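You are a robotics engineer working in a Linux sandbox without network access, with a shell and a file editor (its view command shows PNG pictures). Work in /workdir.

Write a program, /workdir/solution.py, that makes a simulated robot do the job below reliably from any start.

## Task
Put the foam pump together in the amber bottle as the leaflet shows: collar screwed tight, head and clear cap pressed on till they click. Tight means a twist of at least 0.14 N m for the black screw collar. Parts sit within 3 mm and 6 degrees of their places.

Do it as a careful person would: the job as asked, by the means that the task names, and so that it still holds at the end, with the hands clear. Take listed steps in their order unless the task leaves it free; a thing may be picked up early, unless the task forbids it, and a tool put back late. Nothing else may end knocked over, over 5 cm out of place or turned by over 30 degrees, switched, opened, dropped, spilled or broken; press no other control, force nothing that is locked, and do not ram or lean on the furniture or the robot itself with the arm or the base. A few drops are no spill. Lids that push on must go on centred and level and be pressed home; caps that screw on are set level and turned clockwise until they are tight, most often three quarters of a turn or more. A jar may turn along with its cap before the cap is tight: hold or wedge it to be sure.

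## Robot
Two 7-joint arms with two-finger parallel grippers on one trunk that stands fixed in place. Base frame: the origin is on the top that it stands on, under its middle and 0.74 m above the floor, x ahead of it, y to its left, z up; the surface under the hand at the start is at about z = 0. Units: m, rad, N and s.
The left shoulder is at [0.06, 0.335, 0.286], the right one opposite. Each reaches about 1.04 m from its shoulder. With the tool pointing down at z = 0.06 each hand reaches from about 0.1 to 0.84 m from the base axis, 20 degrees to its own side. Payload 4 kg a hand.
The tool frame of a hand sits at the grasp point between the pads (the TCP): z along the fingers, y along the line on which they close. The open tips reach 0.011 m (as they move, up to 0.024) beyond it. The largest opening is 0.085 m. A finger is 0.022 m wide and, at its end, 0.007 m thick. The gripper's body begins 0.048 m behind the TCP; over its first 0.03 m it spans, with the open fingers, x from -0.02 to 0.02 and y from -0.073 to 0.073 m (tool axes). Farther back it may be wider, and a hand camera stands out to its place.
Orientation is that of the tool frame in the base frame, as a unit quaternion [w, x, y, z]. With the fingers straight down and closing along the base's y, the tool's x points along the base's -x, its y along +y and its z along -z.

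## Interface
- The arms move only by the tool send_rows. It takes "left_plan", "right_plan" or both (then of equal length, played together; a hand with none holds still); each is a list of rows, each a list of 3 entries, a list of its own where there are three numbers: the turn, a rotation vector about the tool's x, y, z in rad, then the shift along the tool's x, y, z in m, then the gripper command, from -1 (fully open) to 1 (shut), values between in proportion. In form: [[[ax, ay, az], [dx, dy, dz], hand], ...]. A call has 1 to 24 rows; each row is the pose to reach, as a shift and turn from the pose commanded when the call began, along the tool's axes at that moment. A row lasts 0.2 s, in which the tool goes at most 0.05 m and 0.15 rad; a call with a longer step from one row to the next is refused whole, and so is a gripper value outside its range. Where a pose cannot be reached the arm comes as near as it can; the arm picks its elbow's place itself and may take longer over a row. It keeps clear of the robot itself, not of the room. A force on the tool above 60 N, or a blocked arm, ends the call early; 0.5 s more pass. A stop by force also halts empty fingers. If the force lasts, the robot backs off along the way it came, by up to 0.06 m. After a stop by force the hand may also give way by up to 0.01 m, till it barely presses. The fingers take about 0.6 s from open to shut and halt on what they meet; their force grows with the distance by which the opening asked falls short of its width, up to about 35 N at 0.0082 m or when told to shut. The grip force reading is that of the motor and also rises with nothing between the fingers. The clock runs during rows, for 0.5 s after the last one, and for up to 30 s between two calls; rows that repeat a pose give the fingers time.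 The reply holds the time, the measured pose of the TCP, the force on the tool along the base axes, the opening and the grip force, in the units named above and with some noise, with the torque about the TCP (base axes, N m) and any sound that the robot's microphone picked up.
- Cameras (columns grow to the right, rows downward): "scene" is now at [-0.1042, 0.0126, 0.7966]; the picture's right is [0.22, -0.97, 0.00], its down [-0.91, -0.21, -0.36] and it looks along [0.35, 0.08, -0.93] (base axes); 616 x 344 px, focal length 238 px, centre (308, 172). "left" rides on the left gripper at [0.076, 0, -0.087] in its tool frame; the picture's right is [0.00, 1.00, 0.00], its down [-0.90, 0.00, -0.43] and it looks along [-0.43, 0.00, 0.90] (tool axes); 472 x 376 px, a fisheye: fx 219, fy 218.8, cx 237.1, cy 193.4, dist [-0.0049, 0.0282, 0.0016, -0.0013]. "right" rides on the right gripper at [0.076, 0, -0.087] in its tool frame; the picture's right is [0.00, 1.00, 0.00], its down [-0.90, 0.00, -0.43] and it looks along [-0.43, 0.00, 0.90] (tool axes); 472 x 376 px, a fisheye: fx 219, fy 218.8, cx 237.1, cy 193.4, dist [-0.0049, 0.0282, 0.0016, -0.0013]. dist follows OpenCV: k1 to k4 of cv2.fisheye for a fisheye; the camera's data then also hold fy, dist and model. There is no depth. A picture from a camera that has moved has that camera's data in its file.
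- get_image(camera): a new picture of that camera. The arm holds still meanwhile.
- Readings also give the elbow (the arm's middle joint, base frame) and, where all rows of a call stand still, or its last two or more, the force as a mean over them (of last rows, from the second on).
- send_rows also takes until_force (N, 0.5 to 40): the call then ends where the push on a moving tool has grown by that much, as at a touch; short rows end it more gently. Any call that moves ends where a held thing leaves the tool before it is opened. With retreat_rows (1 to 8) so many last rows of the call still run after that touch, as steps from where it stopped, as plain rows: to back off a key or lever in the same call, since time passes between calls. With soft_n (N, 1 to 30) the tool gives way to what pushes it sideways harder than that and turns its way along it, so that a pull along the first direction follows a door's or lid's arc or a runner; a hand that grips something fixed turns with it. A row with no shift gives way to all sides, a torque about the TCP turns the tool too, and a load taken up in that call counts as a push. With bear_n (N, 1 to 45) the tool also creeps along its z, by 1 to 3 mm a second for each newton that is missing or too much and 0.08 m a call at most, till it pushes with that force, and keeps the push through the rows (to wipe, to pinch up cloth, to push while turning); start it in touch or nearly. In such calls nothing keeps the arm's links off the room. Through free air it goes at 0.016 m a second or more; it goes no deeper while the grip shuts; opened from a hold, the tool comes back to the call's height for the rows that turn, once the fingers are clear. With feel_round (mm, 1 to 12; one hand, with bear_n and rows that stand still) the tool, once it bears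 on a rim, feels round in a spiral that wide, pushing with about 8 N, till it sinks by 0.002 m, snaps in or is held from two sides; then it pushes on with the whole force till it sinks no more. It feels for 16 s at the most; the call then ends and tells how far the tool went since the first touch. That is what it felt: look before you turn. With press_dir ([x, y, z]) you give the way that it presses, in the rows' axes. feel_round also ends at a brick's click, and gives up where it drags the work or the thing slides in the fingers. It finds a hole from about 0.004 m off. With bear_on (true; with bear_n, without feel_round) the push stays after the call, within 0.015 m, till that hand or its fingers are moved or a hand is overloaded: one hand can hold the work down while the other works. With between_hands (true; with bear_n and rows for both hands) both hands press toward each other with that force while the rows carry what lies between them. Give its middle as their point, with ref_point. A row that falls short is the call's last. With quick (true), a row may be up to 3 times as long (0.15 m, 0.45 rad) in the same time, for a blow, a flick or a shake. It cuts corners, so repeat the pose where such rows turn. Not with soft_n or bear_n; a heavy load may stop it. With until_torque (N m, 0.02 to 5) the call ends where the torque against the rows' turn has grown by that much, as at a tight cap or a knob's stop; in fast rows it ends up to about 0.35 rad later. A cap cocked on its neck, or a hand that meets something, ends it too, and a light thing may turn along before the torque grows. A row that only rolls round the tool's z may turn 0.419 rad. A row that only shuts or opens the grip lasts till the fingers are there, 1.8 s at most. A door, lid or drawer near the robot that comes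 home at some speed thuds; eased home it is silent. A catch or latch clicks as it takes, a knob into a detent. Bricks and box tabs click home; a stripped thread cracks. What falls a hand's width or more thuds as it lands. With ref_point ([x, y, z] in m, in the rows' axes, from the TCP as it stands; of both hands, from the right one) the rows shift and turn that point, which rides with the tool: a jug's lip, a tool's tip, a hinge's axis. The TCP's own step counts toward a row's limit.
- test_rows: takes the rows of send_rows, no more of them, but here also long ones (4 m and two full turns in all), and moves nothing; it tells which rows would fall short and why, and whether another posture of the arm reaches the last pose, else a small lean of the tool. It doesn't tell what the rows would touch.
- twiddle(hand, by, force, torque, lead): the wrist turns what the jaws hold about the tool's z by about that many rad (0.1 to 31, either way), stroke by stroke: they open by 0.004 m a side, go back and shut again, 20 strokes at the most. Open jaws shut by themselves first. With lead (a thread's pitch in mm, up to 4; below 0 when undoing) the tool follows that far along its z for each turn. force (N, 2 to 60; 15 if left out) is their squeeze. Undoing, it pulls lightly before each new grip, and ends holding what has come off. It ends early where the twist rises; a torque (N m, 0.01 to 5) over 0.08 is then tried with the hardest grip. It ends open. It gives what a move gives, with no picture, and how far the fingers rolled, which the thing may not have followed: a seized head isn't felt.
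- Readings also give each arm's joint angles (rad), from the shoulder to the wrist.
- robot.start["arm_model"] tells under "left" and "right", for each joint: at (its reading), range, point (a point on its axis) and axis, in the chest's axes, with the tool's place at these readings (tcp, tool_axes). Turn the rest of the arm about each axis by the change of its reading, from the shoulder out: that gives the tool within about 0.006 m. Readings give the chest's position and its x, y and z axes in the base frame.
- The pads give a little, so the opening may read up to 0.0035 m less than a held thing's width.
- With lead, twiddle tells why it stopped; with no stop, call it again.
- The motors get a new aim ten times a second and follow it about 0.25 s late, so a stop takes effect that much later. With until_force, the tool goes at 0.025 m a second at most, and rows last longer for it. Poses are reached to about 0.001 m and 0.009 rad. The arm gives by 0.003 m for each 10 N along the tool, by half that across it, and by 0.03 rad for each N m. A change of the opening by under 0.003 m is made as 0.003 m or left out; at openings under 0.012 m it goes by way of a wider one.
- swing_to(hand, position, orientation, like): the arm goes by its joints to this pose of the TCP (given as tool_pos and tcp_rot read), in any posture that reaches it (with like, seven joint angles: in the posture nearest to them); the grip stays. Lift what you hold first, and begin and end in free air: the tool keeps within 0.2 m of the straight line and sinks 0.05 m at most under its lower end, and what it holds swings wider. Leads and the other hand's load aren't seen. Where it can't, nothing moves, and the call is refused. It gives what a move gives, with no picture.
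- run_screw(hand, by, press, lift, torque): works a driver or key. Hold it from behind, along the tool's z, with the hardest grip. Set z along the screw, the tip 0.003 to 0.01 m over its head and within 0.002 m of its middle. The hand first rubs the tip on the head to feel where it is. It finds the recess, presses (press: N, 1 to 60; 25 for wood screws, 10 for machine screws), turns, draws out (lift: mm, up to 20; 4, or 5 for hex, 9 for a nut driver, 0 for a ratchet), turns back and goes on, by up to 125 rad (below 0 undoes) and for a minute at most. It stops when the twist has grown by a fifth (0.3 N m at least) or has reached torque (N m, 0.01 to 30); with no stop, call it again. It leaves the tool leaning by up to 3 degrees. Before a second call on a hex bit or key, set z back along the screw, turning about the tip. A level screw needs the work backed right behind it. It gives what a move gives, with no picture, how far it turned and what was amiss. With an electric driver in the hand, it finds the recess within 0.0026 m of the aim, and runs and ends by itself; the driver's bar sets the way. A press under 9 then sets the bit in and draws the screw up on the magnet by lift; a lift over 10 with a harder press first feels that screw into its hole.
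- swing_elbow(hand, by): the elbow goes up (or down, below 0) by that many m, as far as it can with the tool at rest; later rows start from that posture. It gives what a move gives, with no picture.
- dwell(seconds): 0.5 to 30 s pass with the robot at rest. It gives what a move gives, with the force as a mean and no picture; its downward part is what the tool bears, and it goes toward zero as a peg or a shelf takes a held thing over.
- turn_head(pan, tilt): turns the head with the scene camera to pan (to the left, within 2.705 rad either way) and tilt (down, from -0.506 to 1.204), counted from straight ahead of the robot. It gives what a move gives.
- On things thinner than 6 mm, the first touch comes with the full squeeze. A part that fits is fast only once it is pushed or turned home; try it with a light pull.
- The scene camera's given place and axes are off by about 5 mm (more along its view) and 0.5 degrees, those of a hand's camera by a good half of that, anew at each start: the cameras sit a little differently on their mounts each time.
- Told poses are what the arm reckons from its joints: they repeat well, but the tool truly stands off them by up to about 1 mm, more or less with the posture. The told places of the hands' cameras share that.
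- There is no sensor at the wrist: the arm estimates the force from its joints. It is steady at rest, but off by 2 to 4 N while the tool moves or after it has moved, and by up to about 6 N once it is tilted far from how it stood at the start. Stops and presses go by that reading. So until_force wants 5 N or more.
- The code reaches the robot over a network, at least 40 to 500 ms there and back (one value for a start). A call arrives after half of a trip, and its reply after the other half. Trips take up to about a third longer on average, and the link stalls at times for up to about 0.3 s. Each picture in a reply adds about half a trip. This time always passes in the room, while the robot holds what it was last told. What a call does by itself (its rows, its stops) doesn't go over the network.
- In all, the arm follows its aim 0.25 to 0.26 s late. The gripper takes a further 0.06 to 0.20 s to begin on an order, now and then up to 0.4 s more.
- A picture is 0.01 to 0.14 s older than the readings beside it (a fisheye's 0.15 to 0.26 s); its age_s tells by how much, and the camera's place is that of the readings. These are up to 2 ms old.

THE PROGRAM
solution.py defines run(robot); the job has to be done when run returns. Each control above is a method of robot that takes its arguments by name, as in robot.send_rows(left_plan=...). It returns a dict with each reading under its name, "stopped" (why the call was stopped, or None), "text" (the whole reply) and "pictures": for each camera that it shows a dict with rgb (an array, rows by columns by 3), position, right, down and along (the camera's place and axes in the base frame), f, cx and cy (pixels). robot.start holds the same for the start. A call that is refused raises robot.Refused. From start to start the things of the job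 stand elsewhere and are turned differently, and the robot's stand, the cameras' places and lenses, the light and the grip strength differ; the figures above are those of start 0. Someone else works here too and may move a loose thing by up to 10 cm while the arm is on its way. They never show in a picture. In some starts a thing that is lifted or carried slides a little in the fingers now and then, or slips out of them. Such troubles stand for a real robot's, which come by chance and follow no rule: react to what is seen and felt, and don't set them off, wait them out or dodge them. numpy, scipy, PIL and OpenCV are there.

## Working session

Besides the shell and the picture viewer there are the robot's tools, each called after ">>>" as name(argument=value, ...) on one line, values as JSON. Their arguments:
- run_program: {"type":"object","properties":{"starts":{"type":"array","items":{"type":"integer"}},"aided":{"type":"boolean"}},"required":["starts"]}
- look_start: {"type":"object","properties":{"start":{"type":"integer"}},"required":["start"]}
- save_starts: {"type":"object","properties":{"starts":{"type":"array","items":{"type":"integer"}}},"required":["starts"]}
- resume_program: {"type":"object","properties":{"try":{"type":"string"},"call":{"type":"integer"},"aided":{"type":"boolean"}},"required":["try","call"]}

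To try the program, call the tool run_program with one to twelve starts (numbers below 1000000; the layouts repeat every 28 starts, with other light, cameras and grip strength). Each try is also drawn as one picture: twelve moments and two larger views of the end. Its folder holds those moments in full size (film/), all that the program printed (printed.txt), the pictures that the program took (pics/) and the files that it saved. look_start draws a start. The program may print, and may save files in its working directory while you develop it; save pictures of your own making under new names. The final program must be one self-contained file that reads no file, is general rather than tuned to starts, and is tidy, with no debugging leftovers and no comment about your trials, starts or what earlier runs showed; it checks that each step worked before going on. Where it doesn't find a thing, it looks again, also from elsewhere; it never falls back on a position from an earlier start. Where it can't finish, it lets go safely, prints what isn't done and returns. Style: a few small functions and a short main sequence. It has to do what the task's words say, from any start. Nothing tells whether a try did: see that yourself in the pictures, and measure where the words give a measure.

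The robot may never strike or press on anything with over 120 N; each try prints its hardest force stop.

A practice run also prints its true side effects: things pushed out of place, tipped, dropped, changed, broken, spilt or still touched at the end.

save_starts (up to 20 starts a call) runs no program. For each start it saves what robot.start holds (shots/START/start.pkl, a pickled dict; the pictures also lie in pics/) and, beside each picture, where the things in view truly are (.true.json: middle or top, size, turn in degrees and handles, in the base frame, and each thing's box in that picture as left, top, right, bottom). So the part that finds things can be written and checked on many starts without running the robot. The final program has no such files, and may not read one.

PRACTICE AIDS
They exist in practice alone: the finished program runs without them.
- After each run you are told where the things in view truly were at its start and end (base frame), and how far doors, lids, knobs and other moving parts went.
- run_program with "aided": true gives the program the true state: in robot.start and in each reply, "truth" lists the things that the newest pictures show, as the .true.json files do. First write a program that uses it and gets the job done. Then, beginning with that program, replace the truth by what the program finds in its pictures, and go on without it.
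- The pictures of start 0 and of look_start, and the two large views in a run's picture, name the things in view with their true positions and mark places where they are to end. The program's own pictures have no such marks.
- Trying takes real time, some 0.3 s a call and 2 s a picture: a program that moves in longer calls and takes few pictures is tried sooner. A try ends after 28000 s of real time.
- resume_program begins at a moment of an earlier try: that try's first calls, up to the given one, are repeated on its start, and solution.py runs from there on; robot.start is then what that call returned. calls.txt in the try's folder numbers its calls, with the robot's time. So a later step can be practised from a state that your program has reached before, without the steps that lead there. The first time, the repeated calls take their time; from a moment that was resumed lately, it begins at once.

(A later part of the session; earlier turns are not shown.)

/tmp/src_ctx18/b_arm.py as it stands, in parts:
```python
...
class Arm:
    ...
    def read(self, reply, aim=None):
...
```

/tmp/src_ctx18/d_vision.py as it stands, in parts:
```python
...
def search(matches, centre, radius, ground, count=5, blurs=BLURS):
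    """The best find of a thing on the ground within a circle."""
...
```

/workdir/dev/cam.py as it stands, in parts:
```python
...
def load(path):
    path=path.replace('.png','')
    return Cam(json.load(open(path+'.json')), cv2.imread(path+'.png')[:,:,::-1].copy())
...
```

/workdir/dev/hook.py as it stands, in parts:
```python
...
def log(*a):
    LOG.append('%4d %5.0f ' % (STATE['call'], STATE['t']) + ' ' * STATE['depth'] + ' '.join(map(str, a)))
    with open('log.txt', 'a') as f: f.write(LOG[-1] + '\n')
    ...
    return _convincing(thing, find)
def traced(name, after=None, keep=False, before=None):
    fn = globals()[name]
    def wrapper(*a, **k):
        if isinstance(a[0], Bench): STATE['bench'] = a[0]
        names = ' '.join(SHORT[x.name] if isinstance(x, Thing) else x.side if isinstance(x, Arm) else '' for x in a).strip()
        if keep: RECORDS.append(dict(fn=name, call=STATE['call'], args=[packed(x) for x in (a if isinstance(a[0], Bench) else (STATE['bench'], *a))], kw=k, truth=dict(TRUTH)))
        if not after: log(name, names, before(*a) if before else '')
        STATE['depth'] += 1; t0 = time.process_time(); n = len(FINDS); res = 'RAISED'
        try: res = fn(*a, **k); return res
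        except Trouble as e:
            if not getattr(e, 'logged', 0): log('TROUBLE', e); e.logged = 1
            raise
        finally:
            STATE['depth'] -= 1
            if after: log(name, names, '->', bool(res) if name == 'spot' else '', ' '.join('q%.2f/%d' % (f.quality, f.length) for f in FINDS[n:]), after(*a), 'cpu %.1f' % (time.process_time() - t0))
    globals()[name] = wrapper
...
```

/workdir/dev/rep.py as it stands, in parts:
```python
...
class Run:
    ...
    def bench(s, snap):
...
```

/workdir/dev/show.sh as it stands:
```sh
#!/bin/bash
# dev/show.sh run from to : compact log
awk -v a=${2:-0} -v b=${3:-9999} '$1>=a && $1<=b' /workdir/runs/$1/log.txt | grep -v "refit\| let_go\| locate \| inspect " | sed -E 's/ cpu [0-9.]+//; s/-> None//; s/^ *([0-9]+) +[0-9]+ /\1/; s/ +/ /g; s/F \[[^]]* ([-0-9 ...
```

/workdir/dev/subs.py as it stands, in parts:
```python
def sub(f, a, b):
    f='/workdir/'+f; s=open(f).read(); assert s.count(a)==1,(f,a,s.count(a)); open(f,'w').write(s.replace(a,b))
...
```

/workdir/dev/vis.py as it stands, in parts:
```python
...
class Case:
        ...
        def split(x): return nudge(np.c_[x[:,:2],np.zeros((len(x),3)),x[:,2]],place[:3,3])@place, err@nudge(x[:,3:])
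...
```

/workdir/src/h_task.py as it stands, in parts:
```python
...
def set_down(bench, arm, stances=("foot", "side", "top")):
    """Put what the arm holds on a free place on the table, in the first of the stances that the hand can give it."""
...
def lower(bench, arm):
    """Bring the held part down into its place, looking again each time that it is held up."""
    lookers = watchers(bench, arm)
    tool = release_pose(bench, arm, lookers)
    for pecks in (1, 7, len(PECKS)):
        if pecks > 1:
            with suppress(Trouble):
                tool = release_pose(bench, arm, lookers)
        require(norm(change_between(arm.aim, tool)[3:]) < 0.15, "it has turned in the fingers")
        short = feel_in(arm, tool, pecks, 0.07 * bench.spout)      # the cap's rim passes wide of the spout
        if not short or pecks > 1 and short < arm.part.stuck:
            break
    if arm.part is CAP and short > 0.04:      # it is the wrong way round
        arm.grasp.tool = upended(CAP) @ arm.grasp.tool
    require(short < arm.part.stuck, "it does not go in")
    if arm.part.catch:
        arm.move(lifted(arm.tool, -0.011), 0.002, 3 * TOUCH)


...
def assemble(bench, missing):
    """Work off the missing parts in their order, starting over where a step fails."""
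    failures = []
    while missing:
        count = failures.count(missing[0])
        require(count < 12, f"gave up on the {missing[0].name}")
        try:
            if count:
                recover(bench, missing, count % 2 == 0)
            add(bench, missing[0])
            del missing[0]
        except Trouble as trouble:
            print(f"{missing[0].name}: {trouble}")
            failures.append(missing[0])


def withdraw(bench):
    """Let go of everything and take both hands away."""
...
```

>>> run_program(starts=[64,72,73,74,75,76,77,78,79,80,81,82], aided=true)

```text
start 64: the program ran to its end; ended at 1127 s after 444 calls; force stops 0; side effects: none; picture: runs/077_start64/film.png
truly, at the start (base frame, m): amber bottle middle [0.158, 0.183, 0.057], turned -85.0 degrees; neck seal middle [0.098, 0.008, 0.026], turned -89.0 degrees; pump barrel middle [0.227, -0.263, 0.012], turned -61.0 degrees; pump spring middle [0.099, -0.062, 0.035], turned -89.0 degrees; teal piston middle [0.195, 0.099, 0.009], turned 27.0 degrees; yellow gauze insert middle [0.1, -0.132, 0.031], turned -89.0 degrees; black screw collar middle [0.101, -0.206, 0.028], turned -119.0 degrees; white pump head middle [0.064, -0.138, 0.02], turned 105.0 degrees; clear dust cap middle [0.18, -0.131, 0.036], turned -89.0 degrees; leaflet middle [0.388, 0.314, 0.133], turned -108.0 degrees; pump drying board middle [0.139, -0.097, 0.047], turned -89.0 degrees
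truly, at the end (base frame, m): amber bottle middle [0.159, 0.182, 0.057], turned -90.0 degrees; teal piston middle [0.159, 0.182, 0.134], turned -47.0 degrees; black screw collar middle [0.159, 0.182, 0.119], turned 63.0 degrees; white pump head middle [0.156, 0.184, 0.161], turned -117.0 degrees; clear dust cap middle [0.159, 0.182, 0.156], turned -105.0 degrees; leaflet middle [0.388, 0.314, 0.133], turned -108.0 degrees
pump barrel: it slipped out of the fingers
The pump is put together.
calls 444 t 1127.2 cpu 161

start 72: the program ran to its end; ended at 1123 s after 439 calls; force stops 0; side effects: none; picture: runs/077_start72/film.png
truly, at the start (base frame, m): amber bottle middle [0.154, 0.119, 0.057], turned -113.0 degrees; neck seal middle [0.112, 0.015, 0.026], turned -90.0 degrees; pump barrel middle [0.209, -0.22, 0.017], turned 89.0 degrees; pump spring middle [0.112, -0.055, 0.035], turned -90.0 degrees; teal piston middle [0.172, -0.003, 0.035], turned -2.0 degrees; yellow gauze insert middle [0.112, -0.125, 0.031], turned -90.0 degrees; black screw collar middle [0.156, -0.063, 0.028], turned -5.0 degrees; white pump head middle [0.217, -0.045, 0.021], turned -159.0 degrees; clear dust cap middle [0.244, -0.133, 0.032], turned 8.0 degrees; leaflet middle [0.443, 0.29, 0.133], turned -87.0 degrees; pump drying board middle [0.152, -0.09, 0.047], turned -90.0 degrees
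truly, at the end (base frame, m): amber bottle middle [0.155, 0.118, 0.057], turned -112.0 degrees; black screw collar middle [0.155, 0.118, 0.119], turned -61.0 degrees; white pump head middle [0.153, 0.116, 0.161], turned -53.0 degrees; clear dust cap middle [0.155, 0.118, 0.156], turned 96.0 degrees; leaflet middle [0.443, 0.29, 0.133], turned -87.0 degrees
The pump is put together.
calls 439 t 1122.9 cpu 144

start 73: the program ran to its end; ended at 1243 s after 454 calls; force stops 0; side effects: none; picture: runs/077_start73/film.png
truly, at the start (base frame, m): amber bottle middle [0.156, 0.174, 0.057], turned -57.0 degrees; neck seal middle [0.112, 0.015, 0.026], turned -90.0 degrees; pump barrel middle [0.135, -0.195, 0.02], turned -132.0 degrees; pump spring middle [0.112, -0.055, 0.035], turned -90.0 degrees; teal piston middle [0.269, 0.07, 0.009], turned -32.0 degrees; yellow gauze insert middle [0.112, -0.125, 0.031], turned -90.0 degrees; black screw collar middle [0.247, -0.045, 0.023], turned -86.0 degrees; white pump head middle [0.063, -0.243, 0.011], turned -151.0 degrees; clear dust cap middle [0.192, -0.125, 0.036], turned -90.0 degrees; leaflet middle [0.448, 0.166, 0.133], turned -79.0 degrees; pump drying board middle [0.152, -0.09, 0.047], turned -90.0 degrees
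truly, at the end (base frame, m): amber bottle middle [0.157, 0.175, 0.057], turned -58.0 degrees; teal piston middle [0.158, 0.175, 0.134], turned -45.0 degrees; black screw collar middle [0.157, 0.175, 0.119], turned -86.0 degrees; white pump head middle [0.156, 0.172, 0.161], turned -37.0 degrees; clear dust cap middle [0.157, 0.175, 0.156], turned -75.0 degrees
The pump is put together.
calls 454 t 1243.0 cpu 155

start 74: the program ran to its end; ended at 1340 s after 518 calls; force stops 0; side effects: none; picture: runs/077_start74/film.png
truly, at the start (base frame, m): amber bottle middle [0.195, 0.173, 0.057], turned -65.0 degrees; neck seal middle [0.112, 0.015, 0.026], turned -90.0 degrees; pump barrel middle [0.22, -0.224, 0.017], turned 132.0 degrees; pump spring middle [0.112, -0.055, 0.035], turned -90.0 degrees; teal piston middle [0.188, 0.101, 0.01], turned 7.0 degrees; yellow gauze insert middle [0.112, -0.125, 0.031], turned -90.0 degrees; black screw collar middle [0.212, -0.02, 0.028], turned -114.0 degrees; white pump head middle [0.085, -0.227, 0.019], turned -76.0 degrees; clear dust cap middle [0.192, -0.125, 0.036], turned -90.0 degrees; leaflet middle [0.446, 0.271, 0.133], turned -84.0 degrees; pump drying board middle [0.152, -0.09, 0.047], turned -90.0 degrees
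truly, at the end (base frame, m): amber bottle middle [0.194, 0.177, 0.057], turned -65.0 degrees; black screw collar middle [0.194, 0.177, 0.119], turned -167.0 degrees; white pump head middle [0.193, 0.179, 0.161], turned -147.0 degrees; clear dust cap middle [0.194, 0.177, 0.156], turned -90.0 degrees
The pump is put together.
calls 518 t 1340.2 cpu 150

start 75: the program ran to its end; ended at 1342 s after 546 calls; force stops 0; side effects: none; picture: runs/077_start75/film.png
truly, at the start (base frame, m): amber bottle middle [0.197, 0.152, 0.057], turned -123.0 degrees; neck seal middle [0.112, 0.015, 0.026], turned -90.0 degrees; pump barrel middle [0.192, -0.195, 0.072], turned -90.0 degrees; pump spring middle [0.112, -0.055, 0.035], turned -90.0 degrees; teal piston middle [0.22, 0.098, 0.009], turned -4.0 degrees; yellow gauze insert middle [0.112, -0.125, 0.031], turned -90.0 degrees; black screw collar middle [0.192, -0.055, 0.028], turned -90.0 degrees; white pump head middle [0.057, -0.156, 0.011], turned -177.0 degrees; clear dust cap middle [0.192, -0.125, 0.036], turned -90.0 degrees; leaflet middle [0.435, 0.272, 0.133], turned -89.0 degrees; pump drying board middle [0.152, -0.09, 0.047], turned -90.0 degrees
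truly, at the end (base frame, m): amber bottle middle [0.197, 0.153, 0.057], turned -123.0 degrees; black screw collar middle [0.197, 0.153, 0.119], turned -98.0 degrees; white pump head middle [0.2, 0.152, 0.161], turned 69.0 degrees; clear dust cap middle [0.197, 0.153, 0.156], turned -90.0 degrees
pump barrel: it is not in its place
pump barrel: it is not home
pump barrel: it is not home
The pump is put together.
calls 546 t 1342.4 cpu 173

start 76: the program ran to its end; ended at 1208 s after 421 calls; force stops 0; side effects: none; picture: runs/077_start76/film.png
truly, at the start (base frame, m): amber bottle middle [0.185, 0.177, 0.057], turned -110.0 degrees; neck seal middle [0.101, 0.006, 0.026], turned -87.0 degrees; pump barrel middle [0.243, -0.241, 0.012], turned -79.0 degrees; pump spring middle [0.105, -0.064, 0.035], turned -87.0 degrees; teal piston middle [0.174, 0.028, 0.035], turned 9.0 degrees; yellow gauze insert middle [0.108, -0.134, 0.031], turned -87.0 degrees; black screw collar middle [0.184, -0.061, 0.028], turned -87.0 degrees; white pump head middle [0.082, -0.193, 0.02], turned 84.0 degrees; clear dust cap middle [0.188, -0.131, 0.036], turned -87.0 degrees; leaflet middle [0.427, 0.315, 0.133], turned -109.0 degrees; pump drying board middle [0.146, -0.098, 0.047], turned -87.0 degrees
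truly, at the end (base frame, m): amber bottle middle [0.187, 0.178, 0.057], turned -110.0 degrees; black screw collar middle [0.187, 0.178, 0.12], turned -137.0 degrees; white pump head middle [0.19, 0.176, 0.161], turned 44.0 degrees; clear dust cap middle [0.187, 0.178, 0.156], turned -104.0 degrees; leaflet middle [0.427, 0.315, 0.133], turned -109.0 degrees
The pump is put together.
calls 421 t 1208.2 cpu 146

start 77: the program ran to its end; ended at 1138 s after 449 calls; force stops 0; side effects: none; picture: runs/077_start77/film.png
truly, at the start (base frame, m): amber bottle middle [0.193, 0.108, 0.057], turned -96.0 degrees; neck seal middle [0.112, 0.015, 0.026], turned -90.0 degrees; pump barrel middle [0.223, -0.202, 0.018], turned -38.0 degrees; pump spring middle [0.112, -0.055, 0.035], turned -90.0 degrees; teal piston middle [0.281, 0.056, 0.009], turned 99.0 degrees; yellow gauze insert middle [0.112, -0.125, 0.031], turned -90.0 degrees; black screw collar middle [0.192, -0.055, 0.028], turned -90.0 degrees; white pump head middle [0.059, -0.254, 0.011], turned -145.0 degrees; clear dust cap middle [0.192, -0.125, 0.036], turned -90.0 degrees; leaflet middle [0.418, 0.309, 0.133], turned -87.0 degrees; pump drying board middle [0.152, -0.09, 0.047], turned -90.0 degrees
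truly, at the end (base frame, m): amber bottle middle [0.192, 0.109, 0.057], turned -97.0 degrees; black screw collar middle [0.192, 0.109, 0.119], turned -108.0 degrees; white pump head middle [0.19, 0.106, 0.161], turned -46.0 degrees; clear dust cap middle [0.192, 0.109, 0.156], turned -90.0 degrees; leaflet middle [0.418, 0.309, 0.133], turned -87.0 degrees
The pump is put together.
calls 449 t 1137.9 cpu 144

start 78: the program ran to its end; ended at 1033 s after 403 calls; force stops 0; side effects: none; picture: runs/077_start78/film.png
truly, at the start (base frame, m): amber bottle middle [0.148, 0.12, 0.057], turned -111.0 degrees; neck seal middle [0.112, 0.015, 0.026], turned -90.0 degrees; pump barrel middle [0.252, -0.194, 0.012], turned 162.0 degrees; pump spring middle [0.112, -0.055, 0.035], turned -90.0 degrees; teal piston middle [0.17, 0.019, 0.035], turned -137.0 degrees; yellow gauze insert middle [0.112, -0.125, 0.031], turned -90.0 degrees; black screw collar middle [0.246, -0.037, 0.023], turned -82.0 degrees; white pump head middle [0.129, -0.208, 0.021], turned -94.0 degrees; clear dust cap middle [0.061, -0.156, 0.032], turned -99.0 degrees; leaflet middle [0.422, 0.184, 0.133], turned -95.0 degrees; pump drying board middle [0.152, -0.09, 0.047], turned -90.0 degrees
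truly, at the end (base frame, m): amber bottle middle [0.149, 0.117, 0.057], turned -109.0 degrees; black screw collar middle [0.149, 0.117, 0.119], turned -92.0 degrees; white pump head middle [0.149, 0.12, 0.162], turned 180.0 degrees; clear dust cap middle [0.149, 0.117, 0.156], turned -35.0 degrees
The pump is put together.
calls 403 t 1033.5 cpu 150

start 79: the program ran to its end; ended at 1108 s after 438 calls; force stops 0; side effects: none; picture: runs/077_start79/film.png
truly, at the start (base frame, m): amber bottle middle [0.204, 0.173, 0.057], turned -79.0 degrees; neck seal middle [0.112, 0.015, 0.026], turned -90.0 degrees; pump barrel middle [0.192, -0.195, 0.072], turned -90.0 degrees; pump spring middle [0.112, -0.055, 0.035], turned -90.0 degrees; teal piston middle [0.022, -0.134, 0.009], turned 91.0 degrees; yellow gauze insert middle [0.112, -0.125, 0.031], turned -90.0 degrees; black screw collar middle [0.189, 0.0, 0.028], turned -33.0 degrees; white pump head middle [0.134, -0.159, 0.02], turned 74.0 degrees; clear dust cap middle [0.192, -0.125, 0.036], turned -90.0 degrees; leaflet middle [0.408, 0.182, 0.133], turned -93.0 degrees; pump drying board middle [0.152, -0.09, 0.047], turned -90.0 degrees
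truly, at the end (base frame, m): amber bottle middle [0.204, 0.175, 0.057], turned -79.0 degrees; teal piston middle [0.204, 0.174, 0.134], turned 162.0 degrees; black screw collar middle [0.204, 0.175, 0.12], turned -60.0 degrees; white pump head middle [0.207, 0.173, 0.161], turned 58.0 degrees; clear dust cap middle [0.204, 0.175, 0.156], turned -107.0 degrees
yellow gauze insert: it slipped out of the fingers
The pump is put together.
calls 438 t 1108.2 cpu 153

start 80: the program ran to its end; ended at 1213 s after 523 calls; force stops 0; side effects: none; picture: runs/077_start80/film.png
truly, at the start (base frame, m): amber bottle middle [0.199, 0.166, 0.057], turned -102.0 degrees; neck seal middle [0.112, 0.015, 0.026], turned -90.0 degrees; pump barrel middle [0.192, -0.195, 0.072], turned -90.0 degrees; pump spring middle [0.112, -0.055, 0.035], turned -90.0 degrees; teal piston middle [0.172, 0.005, 0.035], turned -25.0 degrees; yellow gauze insert middle [0.112, -0.125, 0.031], turned -90.0 degrees; black screw collar middle [0.192, -0.055, 0.028], turned -90.0 degrees; white pump head middle [0.033, -0.239, 0.011], turned -141.0 degrees; clear dust cap middle [0.192, -0.125, 0.036], turned -90.0 degrees; leaflet middle [0.414, 0.129, 0.133], turned -81.0 degrees; pump drying board middle [0.152, -0.09, 0.047], turned -90.0 degrees
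truly, at the end (base frame, m): amber bottle middle [0.202, 0.174, 0.057], turned -107.0 degrees; black screw collar middle [0.202, 0.174, 0.119], turned -164.0 degrees; white pump head middle [0.2, 0.176, 0.161], turned -137.0 degrees; clear dust cap middle [0.202, 0.174, 0.156], turned -30.0 degrees
The pump is put together.
calls 523 t 1212.5 cpu 148

start 81: the program ran to its end; ended at 1314 s after 491 calls; force stops 0; side effects: none; picture: runs/077_start81/film.png
truly, at the start (base frame, m): amber bottle middle [0.159, 0.174, 0.057], turned -82.0 degrees; neck seal middle [0.112, 0.015, 0.026], turned -90.0 degrees; pump barrel middle [0.11, -0.175, 0.019], turned 127.0 degrees; pump spring middle [0.112, -0.055, 0.035], turned -90.0 degrees; teal piston middle [0.226, 0.008, 0.035], turned -109.0 degrees; yellow gauze insert middle [0.112, -0.125, 0.031], turned -90.0 degrees; black screw collar middle [0.192, -0.055, 0.028], turned -90.0 degrees; white pump head middle [0.178, 0.075, 0.011], turned 4.0 degrees; clear dust cap middle [0.192, -0.125, 0.036], turned -90.0 degrees; leaflet middle [0.418, 0.169, 0.133], turned -81.0 degrees; pump drying board middle [0.152, -0.09, 0.047], turned -90.0 degrees
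truly, at the end (base frame, m): amber bottle middle [0.159, 0.174, 0.057], turned -84.0 degrees; black screw collar middle [0.159, 0.174, 0.119], turned -156.0 degrees; white pump head middle [0.16, 0.177, 0.161], turned 154.0 degrees; clear dust cap middle [0.159, 0.174, 0.156], turned -70.0 degrees
white pump head: it is not in its place
The pump is put together.
calls 491 t 1313.5 cpu 163

start 82: the program ran to its end; ended at 1106 s after 441 calls; force stops 0; side effects: none; picture: runs/077_start82/film.png
truly, at the start (base frame, m): amber bottle middle [0.186, 0.135, 0.057], turned -92.0 degrees; neck seal middle [0.112, 0.015, 0.026], turned -90.0 degrees; pump barrel middle [0.231, -0.189, 0.016], turned -19.0 degrees; pump spring middle [0.112, -0.055, 0.035], turned -90.0 degrees; teal piston middle [0.201, 0.037, 0.035], turned 171.0 degrees; yellow gauze insert middle [0.112, -0.125, 0.031], turned -90.0 degrees; black screw collar middle [0.192, -0.055, 0.028], turned -90.0 degrees; white pump head middle [0.096, -0.223, 0.02], turned -176.0 degrees; clear dust cap middle [0.192, -0.125, 0.036], turned -90.0 degrees; leaflet middle [0.411, 0.287, 0.133], turned -104.0 degrees
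truly, at the end (base frame, m): amber bottle middle [0.185, 0.135, 0.057], turned -96.0 degrees; black screw collar middle [0.185, 0.135, 0.119], turned -154.0 degrees; white pump head middle [0.182, 0.138, 0.161], turned -138.0 degrees; clear dust cap middle [0.185, 0.135, 0.156], turned -75.0 degrees; leaflet middle [0.411, 0.287, 0.133], turned -104.0 degrees
The pump is put together.
calls 441 t 1105.7 cpu 143
```

```bash
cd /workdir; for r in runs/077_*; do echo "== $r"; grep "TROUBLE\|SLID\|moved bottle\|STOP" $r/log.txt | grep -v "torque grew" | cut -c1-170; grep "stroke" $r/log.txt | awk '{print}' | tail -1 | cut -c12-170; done
```

```text
== runs/077_start64
  75   247     STOP swing_to stopped (right hand): the held thing left the tool; the commanded pose is now the measured one
  75   247     SLID barrel [-0.0 -6.6 63.2] up in tool [ 0.347  0.177 -0.921] tilt 81 w 0.0257 in swing_to
  75   247   STOPPED swing right [ 0.897  0.819  0.637  1.911 -0.312  1.204 -2.658] [ 0.841  0.457  0.721  1.963 -0.582  1.18  -2.136] [[ 0.29  -0.225  0.073]
  75   247   TROUBLE it slipped out of the fingers
 206   564     SLID collar [-1.7 0.5 -6.5] up in tool [ 0.222  0.091 -0.971] tilt 5 w 0.0459 in swing_to
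     stroke True miss [0.4 0.5 0.0] -0.92 F [2.2 0.3 0.8] felt [-0.12  0.21  0.53] [0.181, 0.127, 0.12] 0 50.0 q [ 0.73  0.82 -1.01  1.65  0.76  1.12 -1.84]
== runs/077_start72
     stroke True miss [-0.0 0.7 0.5] -0.54 F [ 0.7 -0.5  3.5] felt [0.18 0.25 0.46] [0.155, 0.118, 0.12] 0 -61.0 q [ 1.04  0.15 -0.11  2.41  0.03  0.59  2.23]
== runs/077_start73
 300   884     SLID gauze [2.0 -0.1 1.1] up in tool [-0.003  0.006 -1.   ] tilt 0 w 0.0092 in swing_to
     stroke True miss [-0.3 -0.0 -0.2] -1.05 F [-0.3 -0.6 -0.5] felt [0.31 0.49] [0.169, 0.147, 0.12] 0 -92.0 q [ 1.29  0.61 -0.08  1.61  0.06  0.92 -1.15]
== runs/077_start74
     stroke True miss [0.5 -1.3 1.3] -0.65 F [-1.  -1.4  3.7] felt [0.   0.3  0.32 0.34 0.42] [0.225, 0.177, 0.12] 0 -173.0 q [ 0.45  0.15 -0.31  2.42  0.07  0
== runs/077_start75
  89   297     SLID barrel [4.3 -0.9 -0.1] up in tool [ 0.     0.004 -1.   ] tilt 5 w 0.0281 in send_rows
 102   336  TROUBLE it is not in its place
 134   396  TROUBLE it is not home
 164   454  TROUBLE it is not home
 266   653     SLID piston [1.8 0.9 1.2] up in tool [-0.993 -0.002  0.119] tilt 2 w 0.0137 in send_rows
     stroke True miss [0.0 0.1 0.1] -0.93 F [-1.8 -0.7  1.2] felt [0.   0.26 0.63] [0.196, 0.153, 0.119] 0 -99.0 q [ 1.25  0.63 -0.07  1.57  0.05  0.94 -0.16]
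== runs/077_start76
     stroke True miss [0.6 0.1 0.1] -0.12 F [-0.3  2.3  0.8] felt [0.16 0.18 0.21 0.24 0.28 0.36 0.62] [0.186, 0.148, 0.12] 0 -144.0 q [ 0.69  0.97 -1.21  1.57
== runs/077_start77
     stroke True miss [0.5 0.3 1.5] -0.60 F [0.  2.9 1.2] felt [0.37 0.36 0.55] [0.192, 0.109, 0.119] 0 -108.0 q [ 0.14  0.41 -1.13  2.33  0.59  0.72  2.16]
== runs/077_start78
     stroke True miss [-0.9 -0.1 0.1] -1.07 F [-0.8 -1.7  1.7] felt [0.32 0.41] [0.149, 0.117, 0.119] 0 -92.0 q [ 1.68  0.56  0.45  1.75 -0.3   0.89  0.75]
== runs/077_start79
 273   748     STOP swing_to stopped (left hand): the held thing left the tool; the commanded pose is now the measured one
 273   748     SLID gauze [-2.9 23.2 108.4] up in tool [ 0.022  0.008 -1.   ] tilt 90 w 0.0056 in swing_to
 273   748   STOPPED swing left [ 1.761  0.628  0.456  1.782 -0.361  0.815 -1.124] [ 1.637 -0.191  0.702  2.291  0.146  1.001 -1.023] [[ 0.111 -0.124  0.098]
 273   748   TROUBLE it slipped out of the fingers
     stroke True miss [-0.3 -0.7 -0.1] 0.02 F [ 0.   0.7 -1.7] felt [0.29 0.62] [0.203, 0.175, 0.12] 0 -61.0 q [ 0.74  0.96 -1.09  1.46  0.87  1.26  0.92]
== runs/077_start80
 207   567     TRUTH moved bottle [0.199, 0.166, 0.057] -> [0.201, 0.171, 0.059] tilt 3
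     stroke True miss [0.1 -0.6 0.5] -1.14 F [4.3 1.7 0.5] felt [0.18 0.3  0.26 0.31 0.31 0.17 0.5 ] [0.203, 0.173, 0.12] 0 -164.0 q [ 0.75  0.11 -0.08  2.46  
== runs/077_start81
 352  1006  TROUBLE it is not in its place
     stroke True miss [-0.4 0.8 -0.5] -0.73 F [0.1 0.5 1.1] felt [0.24 0.33 0.27 0.4  0.66] [0.169, 0.146, 0.119] 0 -163.0 q [ 0.71  0.99 -1.25  1.59  0.96  1.
== runs/077_start82
     stroke True miss [-0.8 0.8 -0.4] -0.76 F [-0.1  0.1  1. ] felt [0.5] [0.185, 0.135, 0.119] 0 -154.0 q [ 1.02  0.64 -0.45  1.63  0.32  0.95 -1.62]
```

```bash
cd /workdir; cat > dev/final.py <<'EOF'
"""Last true pose of each part against the bottle, from an aided run's records."""
import sys, pickle, glob, numpy as np
for d in sorted(glob.glob('/workdir/runs/' + sys.argv[1] + '_*')):
    try: recs = pickle.load(open(d + '/records.pkl', 'rb'))['records']
    except Exception as e: print(d, e); continue
    T = recs[-1]['truth']; out = []
    for n in ('neck seal', 'pump barrel', 'pump spring', 'teal piston', 'black screw collar', 'yellow gauze insert', 'white pump head', 'clear dust cap'):
        t = T.get(n); out.append('%s %d/%d' % (n.split()[-1][:4], 1000 * t['centre'][2] + .5, t['tilt']) if t else '?')
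    print(d[-8:], ' '.join(out))
EOF
python3 dev/final.py 077; python3 dev/final.py 075
```

```text
_start64 seal 112/0 barr 69/0 spri 92/0 pist 134/0 coll 119/0 inse 160/0 head 161/1 cap 156/0
_start72 seal 112/0 barr 69/0 spri 92/0 pist 134/0 coll 119/0 inse 160/0 head 161/0 cap 156/0
_start73 seal 112/0 barr 69/0 spri 92/0 pist 134/0 coll 119/0 inse 160/0 head 161/0 cap 156/0
_start74 seal 112/0 barr 69/0 spri 92/0 pist 134/1 coll 119/0 inse 160/1 head 161/0 cap 156/0
_start75 seal 112/0 barr 69/0 spri 92/0 pist 134/0 coll 119/0 inse 160/0 head 161/1 cap 156/0
_start76 seal 112/0 barr 69/0 spri 92/0 pist 134/1 coll 120/0 inse 160/1 head 161/1 cap 156/0
_start77 seal 112/0 barr 69/0 spri 92/0 pist 134/0 coll 119/0 inse 160/0 head 161/0 cap 156/0
_start78 seal 112/0 barr 69/0 spri 92/0 pist 134/1 coll 119/0 inse 160/0 head 162/1 cap 156/0
_start79 seal 112/0 barr 69/0 spri 92/0 pist 134/0 coll 120/0 inse 160/180 head 161/1 cap 156/0
_start80 seal 112/0 barr 69/0 spri 92/0 pist 134/0 coll 119/0 inse 160/0 head 161/0 cap 156/0
_start81 seal 112/0 barr 69/0 spri 92/0 pist 134/0 coll 119/0 inse 160/0 head 161/0 cap 156/0
_start82 seal 112/0 barr 69/0 spri 92/0 pist 134/0 coll 119/0 inse 160/0 head 161/0 cap 156/0
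_start67 seal 112/0 barr 69/0 spri 92/0 pist 134/0 coll 119/0 inse 160/0 head 161/0 cap 156/0
_start68 seal 112/0 barr 69/0 spri 92/0 pist 134/0 coll 119/0 inse 160/0 head 161/0 cap 156/0
_start69 seal 112/0 barr 69/0 spri 92/0 pist 134/0 coll 119/0 inse 160/0 head 161/1 cap 156/0
_start70 seal 112/0 barr 69/0 spri 92/0 pist 134/0 coll 119/0 inse 160/0 head 161/0 cap 156/0
_start71 seal 112/0 barr 69/0 spri 92/0 pist 134/0 coll 119/0 inse 160/0 head 161/1 cap 156/0
_start83 seal 112/0 barr 69/0 spri 92/0 pist 134/0 coll 119/0 inse 160/0 head 161/0 cap 156/0
_start86 seal 112/0 barr 69/0 spri 92/0 pist 134/0 coll 119/0 inse 160/0 head 161/0 cap 156/0
_start88 seal 112/0 barr 69/0 spri 92/0 pist 134/0 coll 119/0 inse 160/0 head 161/1 cap 156/0
_start89 seal 112/0 barr 69/0 spri 92/0 pist 9/96 coll 25/20 inse 31/0 head 20/90 cap 36/0
_start91 seal 112/0 barr 69/0 spri 92/0 pist 10/96 coll 119/0 inse 128/0 head 11/90 cap 32/17
_start93 seal 112/0 barr 69/0 spri 92/0 pist 134/0 coll 119/0 inse 160/0 head 161/0 cap 177/178
_start94 seal 112/0 barr 69/0 spri 92/0 pist 134/0 coll 119/0 inse 160/0 head 161/0 cap 156/0
```

```bash
cd /workdir; dev/show.sh 077_start75 76 200 170 | grep -v "grip " | head -90
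```

```text
77 move left touch 6.0 True at [192.3 -195.0 147.2] short [-0.2 0.3 -1.0] Fz 1.7 w [46.4]
79 put left 
85 watchers left -> 
87 check_hold left -> q0.25/776 [-1.8 -1.3 0.3] tilt 0/0
87 confirm bottle -> q0.38/959 [-0.3 -0.1 -0.5] tilt 0/0
89 TRUTH moved seal [0.198, 0.152, 0.112] -> [0.199, 0.156, 0.113] tilt 3
89 SLID barrel [4.3 -0.9 -0.1] up in tool [ 0. 0.004 -1. ] tilt 5 w 0.0281 in send_rows
89 move left touch 6.0 False at [198.2 154.7 162.1] short [-0.4 0.8 18.9] Fz 1.8 w [28.1]
91 TRUTH moved seal [0.199, 0.155, 0.113] -> [0.197, 0.151, 0.112] tilt 0
97 confirm bottle -> q0.22/1796 [-3.1 -0.3 -0.5] tilt 0/0
97 spot_fitted barrel -> q0.30/784 [-4.8 1.6 0.4] tilt 13/12 true [0.2, 0.157, 0.084]
102 confirm bottle -> q0.21/3576 [-2.1 -0.4 -0.5] tilt 0/0
102 spot_fitted barrel -> q0.32/1588 [-3.1 0.7 -0.6] tilt 12/12 true [0.2, 0.157, 0.084]
102 TROUBLE it is not in its place
102recover 
107 spot bottle -> True q0.30/685 [-1.2 -0.6 -0.5] tilt 0/0
111 confirm bottle -> q0.23/1894 [-0.3 -1.5 -0.5] tilt 0/0
111 spot_fitted barrel -> q0.35/884 [-4.3 -3.8 -5.3] tilt 7/12 true [0.2, 0.157, 0.084]
111add barrel 
111 press_home barrel 
114 confirm bottle -> q0.20/885 [-2.2 -1.9 -0.5] tilt 0/0
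130 confirm bottle -> q0.21/1844 [-2.7 -0.5 -0.5] tilt 0/0
130 spot_fitted barrel -> q0.19/810 [-6.3 -7.7 -5.9] tilt 1/12 true [0.199, 0.157, 0.084]
134 confirm bottle -> q0.20/3647 [-1.7 -0.6 -0.5] tilt 0/0
134 spot_fitted barrel -> q0.39/1666 [-1.6 -0.6 -0.3] tilt 11/12 true [0.199, 0.157, 0.084]
134 TROUBLE it is not home
134recover 
139 spot bottle -> True q0.15/1507 [-2.2 -3.0 -0.5] tilt 0/0
143 confirm bottle -> q0.20/1868 [-1.7 -0.9 -0.5] tilt 0/0
143 spot_fitted barrel -> q0.35/862 [-2.1 -3.8 -0.4] tilt 8/12 true [0.199, 0.157, 0.084]
143add barrel 
143 press_home barrel 
146 confirm bottle -> q0.23/872 [-1.8 -1.6 -0.5] tilt 0/0
164 confirm bottle -> q0.18/1823 [-1.6 -0.6 -0.5] tilt 0/0
164 spot_fitted barrel -> q0.34/805 [-1.5 -0.8 0.5] tilt 11/11 true [0.199, 0.158, 0.084]
164 TROUBLE it is not home
164recover 
170 spot bottle -> True q0.16/1843 [-1.3 -0.2 -0.5] tilt 0/0
176 confirm bottle -> q0.21/1849 [-2.4 -0.5 -0.5] tilt 0/0
176 spot_fitted barrel -> q0.33/819 [-2.8 -3.2 -1.7] tilt 8/11 true [0.199, 0.158, 0.084]
176add barrel 
176 press_home barrel 
179 confirm bottle -> q0.23/860 [-2.2 -0.3 -0.5] tilt 0/0
188 TRUTH moved barrel [0.199, 0.158, 0.084] -> [0.198, 0.155, 0.077] tilt 7
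189 TRUTH moved barrel [0.198, 0.155, 0.077] -> [0.197, 0.152, 0.069] tilt 0
```

```bash
cd /workdir; dev/show.sh 077_start80 160 250 170 | grep -v "grip " | head -50; dev/show.sh 077_start81 325 385 170
```

```text
166 confirm bottle -> q0.21/1687 [1.0 -1.9 -0.5] tilt 0/0
166 spot_fitted piston -> q0.32/265 [0.4 -1.3 -0.5] tilt 2/0 true [0.199, 0.166, 0.134]
166add collar 
171 spot collar -> True q0.19/1178 [0.2 -2.3 -0.5] tilt 0/0
171 pick collar right w46.7 g0.1 tilt -0 vert 0 h 22 op 9
175 confirm collar -> q0.27/637 [0.8 -2.2 -0.5] tilt 0/0
177 move right touch 6.0 True at [192.2 -57.1 42.1] short [-0.6 0.1 -0.4] Fz 1.7 w [65.3]
179 put right 
183 watchers right -> 
185 check_hold right -> q0.21/1191 [0.8 -2.7 -1.4] tilt 0/0
185 confirm bottle -> q0.21/1292 [1.0 -1.4 -0.5] tilt 0/0
187 move right touch 6.0 False at [200.8 164.5 153.8] short [0.4 -0.2 13.7] Fz -0.1 w [47.7]
190 check_hold right -> q0.16/1141 [0.6 -2.5 -2.5] tilt 0/0
190 confirm bottle -> q0.22/868 [0.9 -0.9 -0.5] tilt 0/0
192 move right touch 6.0 False at [199.7 165.8 150.4] short [-0.3 0.3 8.8] Fz 1.9 w [47.7]
195 move right touch 6.0 False at [201.1 165.4 147.2] short [-0.2 -0.1 5.6] Fz -0.7 w [47.7]
198 move right touch 6.0 False at [201.7 165.3 147.6] short [-0.9 -0.2 6.0] Fz 0.5 w [47.7]
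201 move right touch 6.0 False at [201.4 166.2 147.8] short [-0.5 -0.4 6.2] Fz 1.4 w [47.7]
204 move right touch 6.0 False at [200.9 166.6 146.9] short [0.3 0.0 5.3] Fz 0.6 w [47.7]
207 TRUTH moved bottle [0.199, 0.166, 0.057] -> [0.201, 0.171, 0.059] tilt 3
207 move right touch 6.0 True at [199.8 165.4 142.0] short [-0.2 -0.1 0.4] Fz -1.2 w [47.2]
209 TRUTH moved seal [0.2, 0.168, 0.113] -> [0.202, 0.173, 0.112] tilt 0
209 TRUTH moved barrel [0.201, 0.17, 0.07] -> [0.202, 0.173, 0.069] tilt 0
209 TRUTH moved piston [0.199, 0.167, 0.135] -> [0.202, 0.173, 0.134] tilt 0
209 TRUTH moved collar [0.2, 0.168, 0.127] -> [0.202, 0.173, 0.126] tilt 0
217 confirm bottle -> q0.22/1854 [0.7 -1.7 -0.5] tilt 0/0
217 spot_fitted collar -> q0.23/1194 [0.6 -1.7 -0.3] tilt 0/0 true [0.202, 0.173, 0.126]
217 screw_tight 
222 confirm bottle -> q0.19/1306 [0.8 -1.8 -0.5] tilt 0/0
224 move right touch 6.0 True at [203.9 167.3 44.5] short [-0.4 -0.3 -0.5] Fz -1.4 w [85.1]
225 slide_bottle right 
226 move right touch 18.0 True at [204.4 167.8 44.9] short [0.1 0.2 -0.1] Fz -1.2 w [55.2]
226 twist_collar left 
230 confirm bottle -> q0.23/939 [1.1 0.3 -0.5] tilt 0/0
232 move left touch 6.0 True at [203.6 173.4 137.9] short [0.5 0.1 -0.0] Fz 0.9 w [70.4]
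235 STOP send_rows stopped in row 5 (left hand): the torque grew by the amount asked; the commanded pose is now the measured one
235 move left touch None False at [202.7 173.0 137.7] short [-0.4 -0.3 0.5] Fz 1.1 w [47.2]
326 confirm head -> q0.52/189 [0.4 -1.4 -0.4] tilt 90/88
328 move left touch 6.0 True at [178.4 61.0 30.5] short [-0.1 0.2 0.1] Fz -1. w [48.8]
329 grip left [21.5] -> [31.2] gf 44.3 Fz -0.7
330 put left 
332 watchers left -> parked
333 check_hold left -> q0.28/350 [-1.1 4.4 -1.2] tilt 5/2
333 confirm bottle -> q0.23/1002 [-0.9 -1.5 -0.5] tilt 0/0
335 move left touch 6.0 False at [156.4 149.2 185.9] short [-0.8 0.5 4.8] Fz 0.1 w [31.2]
337 check_hold left -> q0.18/309 [-1.1 3.5 -0.8] tilt 0/6
337 confirm bottle -> q0.18/1019 [-1.0 -1.7 -0.5] tilt 0/0
339 move left touch 6.0 False at [156.7 149.7 185.5] short [-0.3 1.2 4.5] Fz 0.2 w [31.2]
340 move left touch 18.0 False at [157.0 149.2 180.6] short [0.3 -0.5 6.1] Fz 0.1 w [31.2]
342 grip left [48.5] -> [48.8] gf 0.1 Fz -1.6
347 confirm bottle -> q0.14/1775 [0.2 -1.4 -0.5] tilt 0/0
347 spot_fitted head -> q0.23/469 [0.4 -1.9 -1.2] tilt 7/11 true [0.155, 0.172, 0.169]
352 confirm bottle -> q0.15/3546 [-0.1 -1.0 -0.5] tilt 0/0
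352 spot_fitted head -> q0.24/951 [-0.4 -1.1 -1.0] tilt 8/11 true [0.155, 0.172, 0.169]
352 TROUBLE it is not in its place
352recover 
358 spot bottle -> True q0.23/1367 [0.8 -1.3 -0.5] tilt 0/0
362 confirm bottle -> q0.15/1713 [-1.0 -2.4 -0.5] tilt 0/0
362 spot_fitted head -> q0.24/467 [-0.1 -2.9 0.7] tilt 7/11 true [0.155, 0.172, 0.169]
369 confirm bottle -> q0.16/3474 [-0.3 -1.4 -0.5] tilt 0/0
369 spot_fitted head -> q0.28/950 [-0.0 -1.0 -0.4] tilt 9/11 true [0.155, 0.172, 0.169]
369 pick head right w24.0 g0.5 tilt -0 vert 9 h 18 op 9
370 grip right [42.0] -> [41.9] gf 0.0 Fz -0.5
372 confirm head -> q0.37/230 [-0.9 -0.0 -0.4] tilt 9/11
374 move right touch 6.0 True at [157.7 168.3 184.9] short [-0.1 -0.6 -0.5] Fz -1. w [41.9]
375 grip right [21.0] -> [24.3] gf 16.8 Fz -1.7
380 confirm bottle -> q0.25/1645 [0.2 -0.1 -0.5] tilt 0/0
380 spot_fitted gauze -> q0.24/151 [0.4 -0.4 -0.2] tilt 1/0 true [0.158, 0.174, 0.16]
380add head 
380 put right 
385 watchers right -> 
```

```bash
cd /workdir; python3 - <<'EOF'
import re, glob, numpy as np
for f in sorted(glob.glob('runs/0[67][4-7]_*/log.txt')):
    L = open(f).read().split('\n')
    for i, l in enumerate(L):
        m = re.search(r'TRUTH moved (\w+) \[(.*?)\] -> \[(.*?)\] tilt (\d+)', l)
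        if m:
            a, b = eval(m[2]), eval(m[3]); d = np.subtract(b, a)
            ctx = ' '.join(L[max(0, i - 8):i])
            if np.hypot(*d[:2]) > .015 and abs(d[2]) < .004 and a[2] < .06 and 'slide_bottle' not in ctx and 'slipped' not in ctx and 'STOP' not in ctx: print(f[5:16], l.strip()[:120], '|', L[i - 1].strip()[:70])
EOF
```

```text
067_start61 334   534      TRUTH moved piston [0.211, -0.232, 0.009] -> [0.132, -0.31, 0.01] tilt 96 | 332   530   locate bottle
075_start70 519  1308     TRUTH moved cap [0.35, -0.042, 0.023] -> [0.35, -0.061, 0.024] tilt 90 | 518  1305     grip right [64.3] -> [64.4] gf 0.0 F [1.8 0.2 0.3]
```

```bash
cd /workdir; for f in runs/0[5-7][0-9]_*/log.txt; do awk -v f=${f:5:11} '/ pick /{n++; p=$4} /held thing left the tool/{print f, "pick#" n, p, $4}' $f; done | grep -v "^072" | awk '{k=substr($1,5); if (!(k in s) || s[k]==substr($1,1,3)) print; if (!(k in s)) s[k]=substr($1,1,3)}'; ls -d runs/0[5-7][0-9]_*/log.txt | cut -d_ -f2 | sort -u | wc -l
```

```text
059_start28 pick#9 head swing_to
059_start30 pick#2 barrel send_rows
059_start30 pick#8 head send_rows
061_start29 pick#1 spring send_rows
064_start45 pick#2 barrel swing_to
064_start49 pick#2 barrel swing_to
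067_start51 pick#2 barrel send_rows
067_start51 pick#7 gauze swing_to
067_start56 pick#6 gauze swing_to
067_start60 pick#2 barrel swing_to
067_start61 pick#2 barrel swing_to
075_start70 pick#8 cap swing_to
075_start71 pick#6 gauze swing_to
075_start71 pick#8 head swing_to
075_start93 pick#2 barrel send_rows
075_start93 pick#11 cap swing_to
077_start64 pick#2 barrel swing_to
077_start79 pick#6 gauze swing_to
66
```

```bash
cd /workdir; cat dev/drop.py; grep -h "heard" runs/07*/log.txt | awk '{print $4,$5}' | sort | uniq -c
```

```text
# ---- dev: practise recovery by letting go of some parts on the way
_go = Bench.go
DROPS = []
def dropping_go(self, arm, q):
    if not DROPS:
        rng = np.random.default_rng(int(1e4 * sum(np.abs(self.robot.start['left_tool_pos']))) + int(1e4 * sum(np.abs(self.robot.start['right_tool_pos']))))
        w = np.array([2, 1, 5, 3, 3, 7, 3, 5.])
        DROPS.extend([rng] + [PARTS[i] for i in rng.choice(8, 3, replace=False, p=w / w.sum())])
    if arm.part in DROPS[1:]:
        DROPS.remove(arm.part)
        way = self.way(arm, q)
        if way:
            arm.swing(arm.q + DROPS[0].uniform(.15, .85) * (way[0] - arm.q))
        log('DROP', arm.part.name, 'at', mm(arm.tool[:3, 3]))
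        arm.grip(arm.width + .03)
    return _go(self, arm, q)
Bench.go = dropping_go
     61 snap 
     21 thud 
      1 thud, thud
```

```bash
cd /workdir; cat > /tmp/e.py <<'EOF'
exec(open('/workdir/dev/subs.py').read())
H = 'src/h_task.py'
sub(H, '''        except Trouble as trouble:
            print(f"{missing[0].name}: {trouble}")''', '''        except (Trouble, bench.robot.Refused) as trouble:
            print(f"{missing[0].name}: {trouble}")''')
sub(H, '''        with suppress(Trouble):
            if arm.part:
                set_down(bench, arm)
        with suppress(Trouble):
            if arm in bench.parking:''', '''        with suppress(Trouble, bench.robot.Refused):
            if arm.part:
                set_down(bench, arm)
        with suppress(Trouble, bench.robot.Refused):
            if arm in bench.parking:''')
sub(H, '''    except Trouble as trouble:
        print(trouble)
    withdraw(bench)''', '''    except Exception as trouble:
        print(f"Stopped: {trouble}")
    withdraw(bench)''')
sub('dev/drop.py', "w = np.array([2, 1, 5, 3, 3, 7, 3, 5.])", "w = np.array([0, 5, 1, 2, 2, 4, 5, 5.])")
sub('dev/hook.py', "def traced(name, after=None, keep=False, before=None):", "def traced(name, after=None, keep=False, before=None):")
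sub('dev/hook.py', '''        except Trouble as e:
            if not getattr(e, 'logged', 0): log('TROUBLE', e); e.logged = 1
''', '''        except Exception as e:
            if not getattr(e, 'logged', 0): log('TROUBLE', e if isinstance(e, Trouble) else traceback.format_exc()); e.logged = 1
''')
EOF
python3 /tmp/e.py; dev/build.sh dev/aid.py dev/hook.py dev/drop.py; python3 -c "import ast;ast.parse(open('solution.py').read())"
```

```text
(no output)
```

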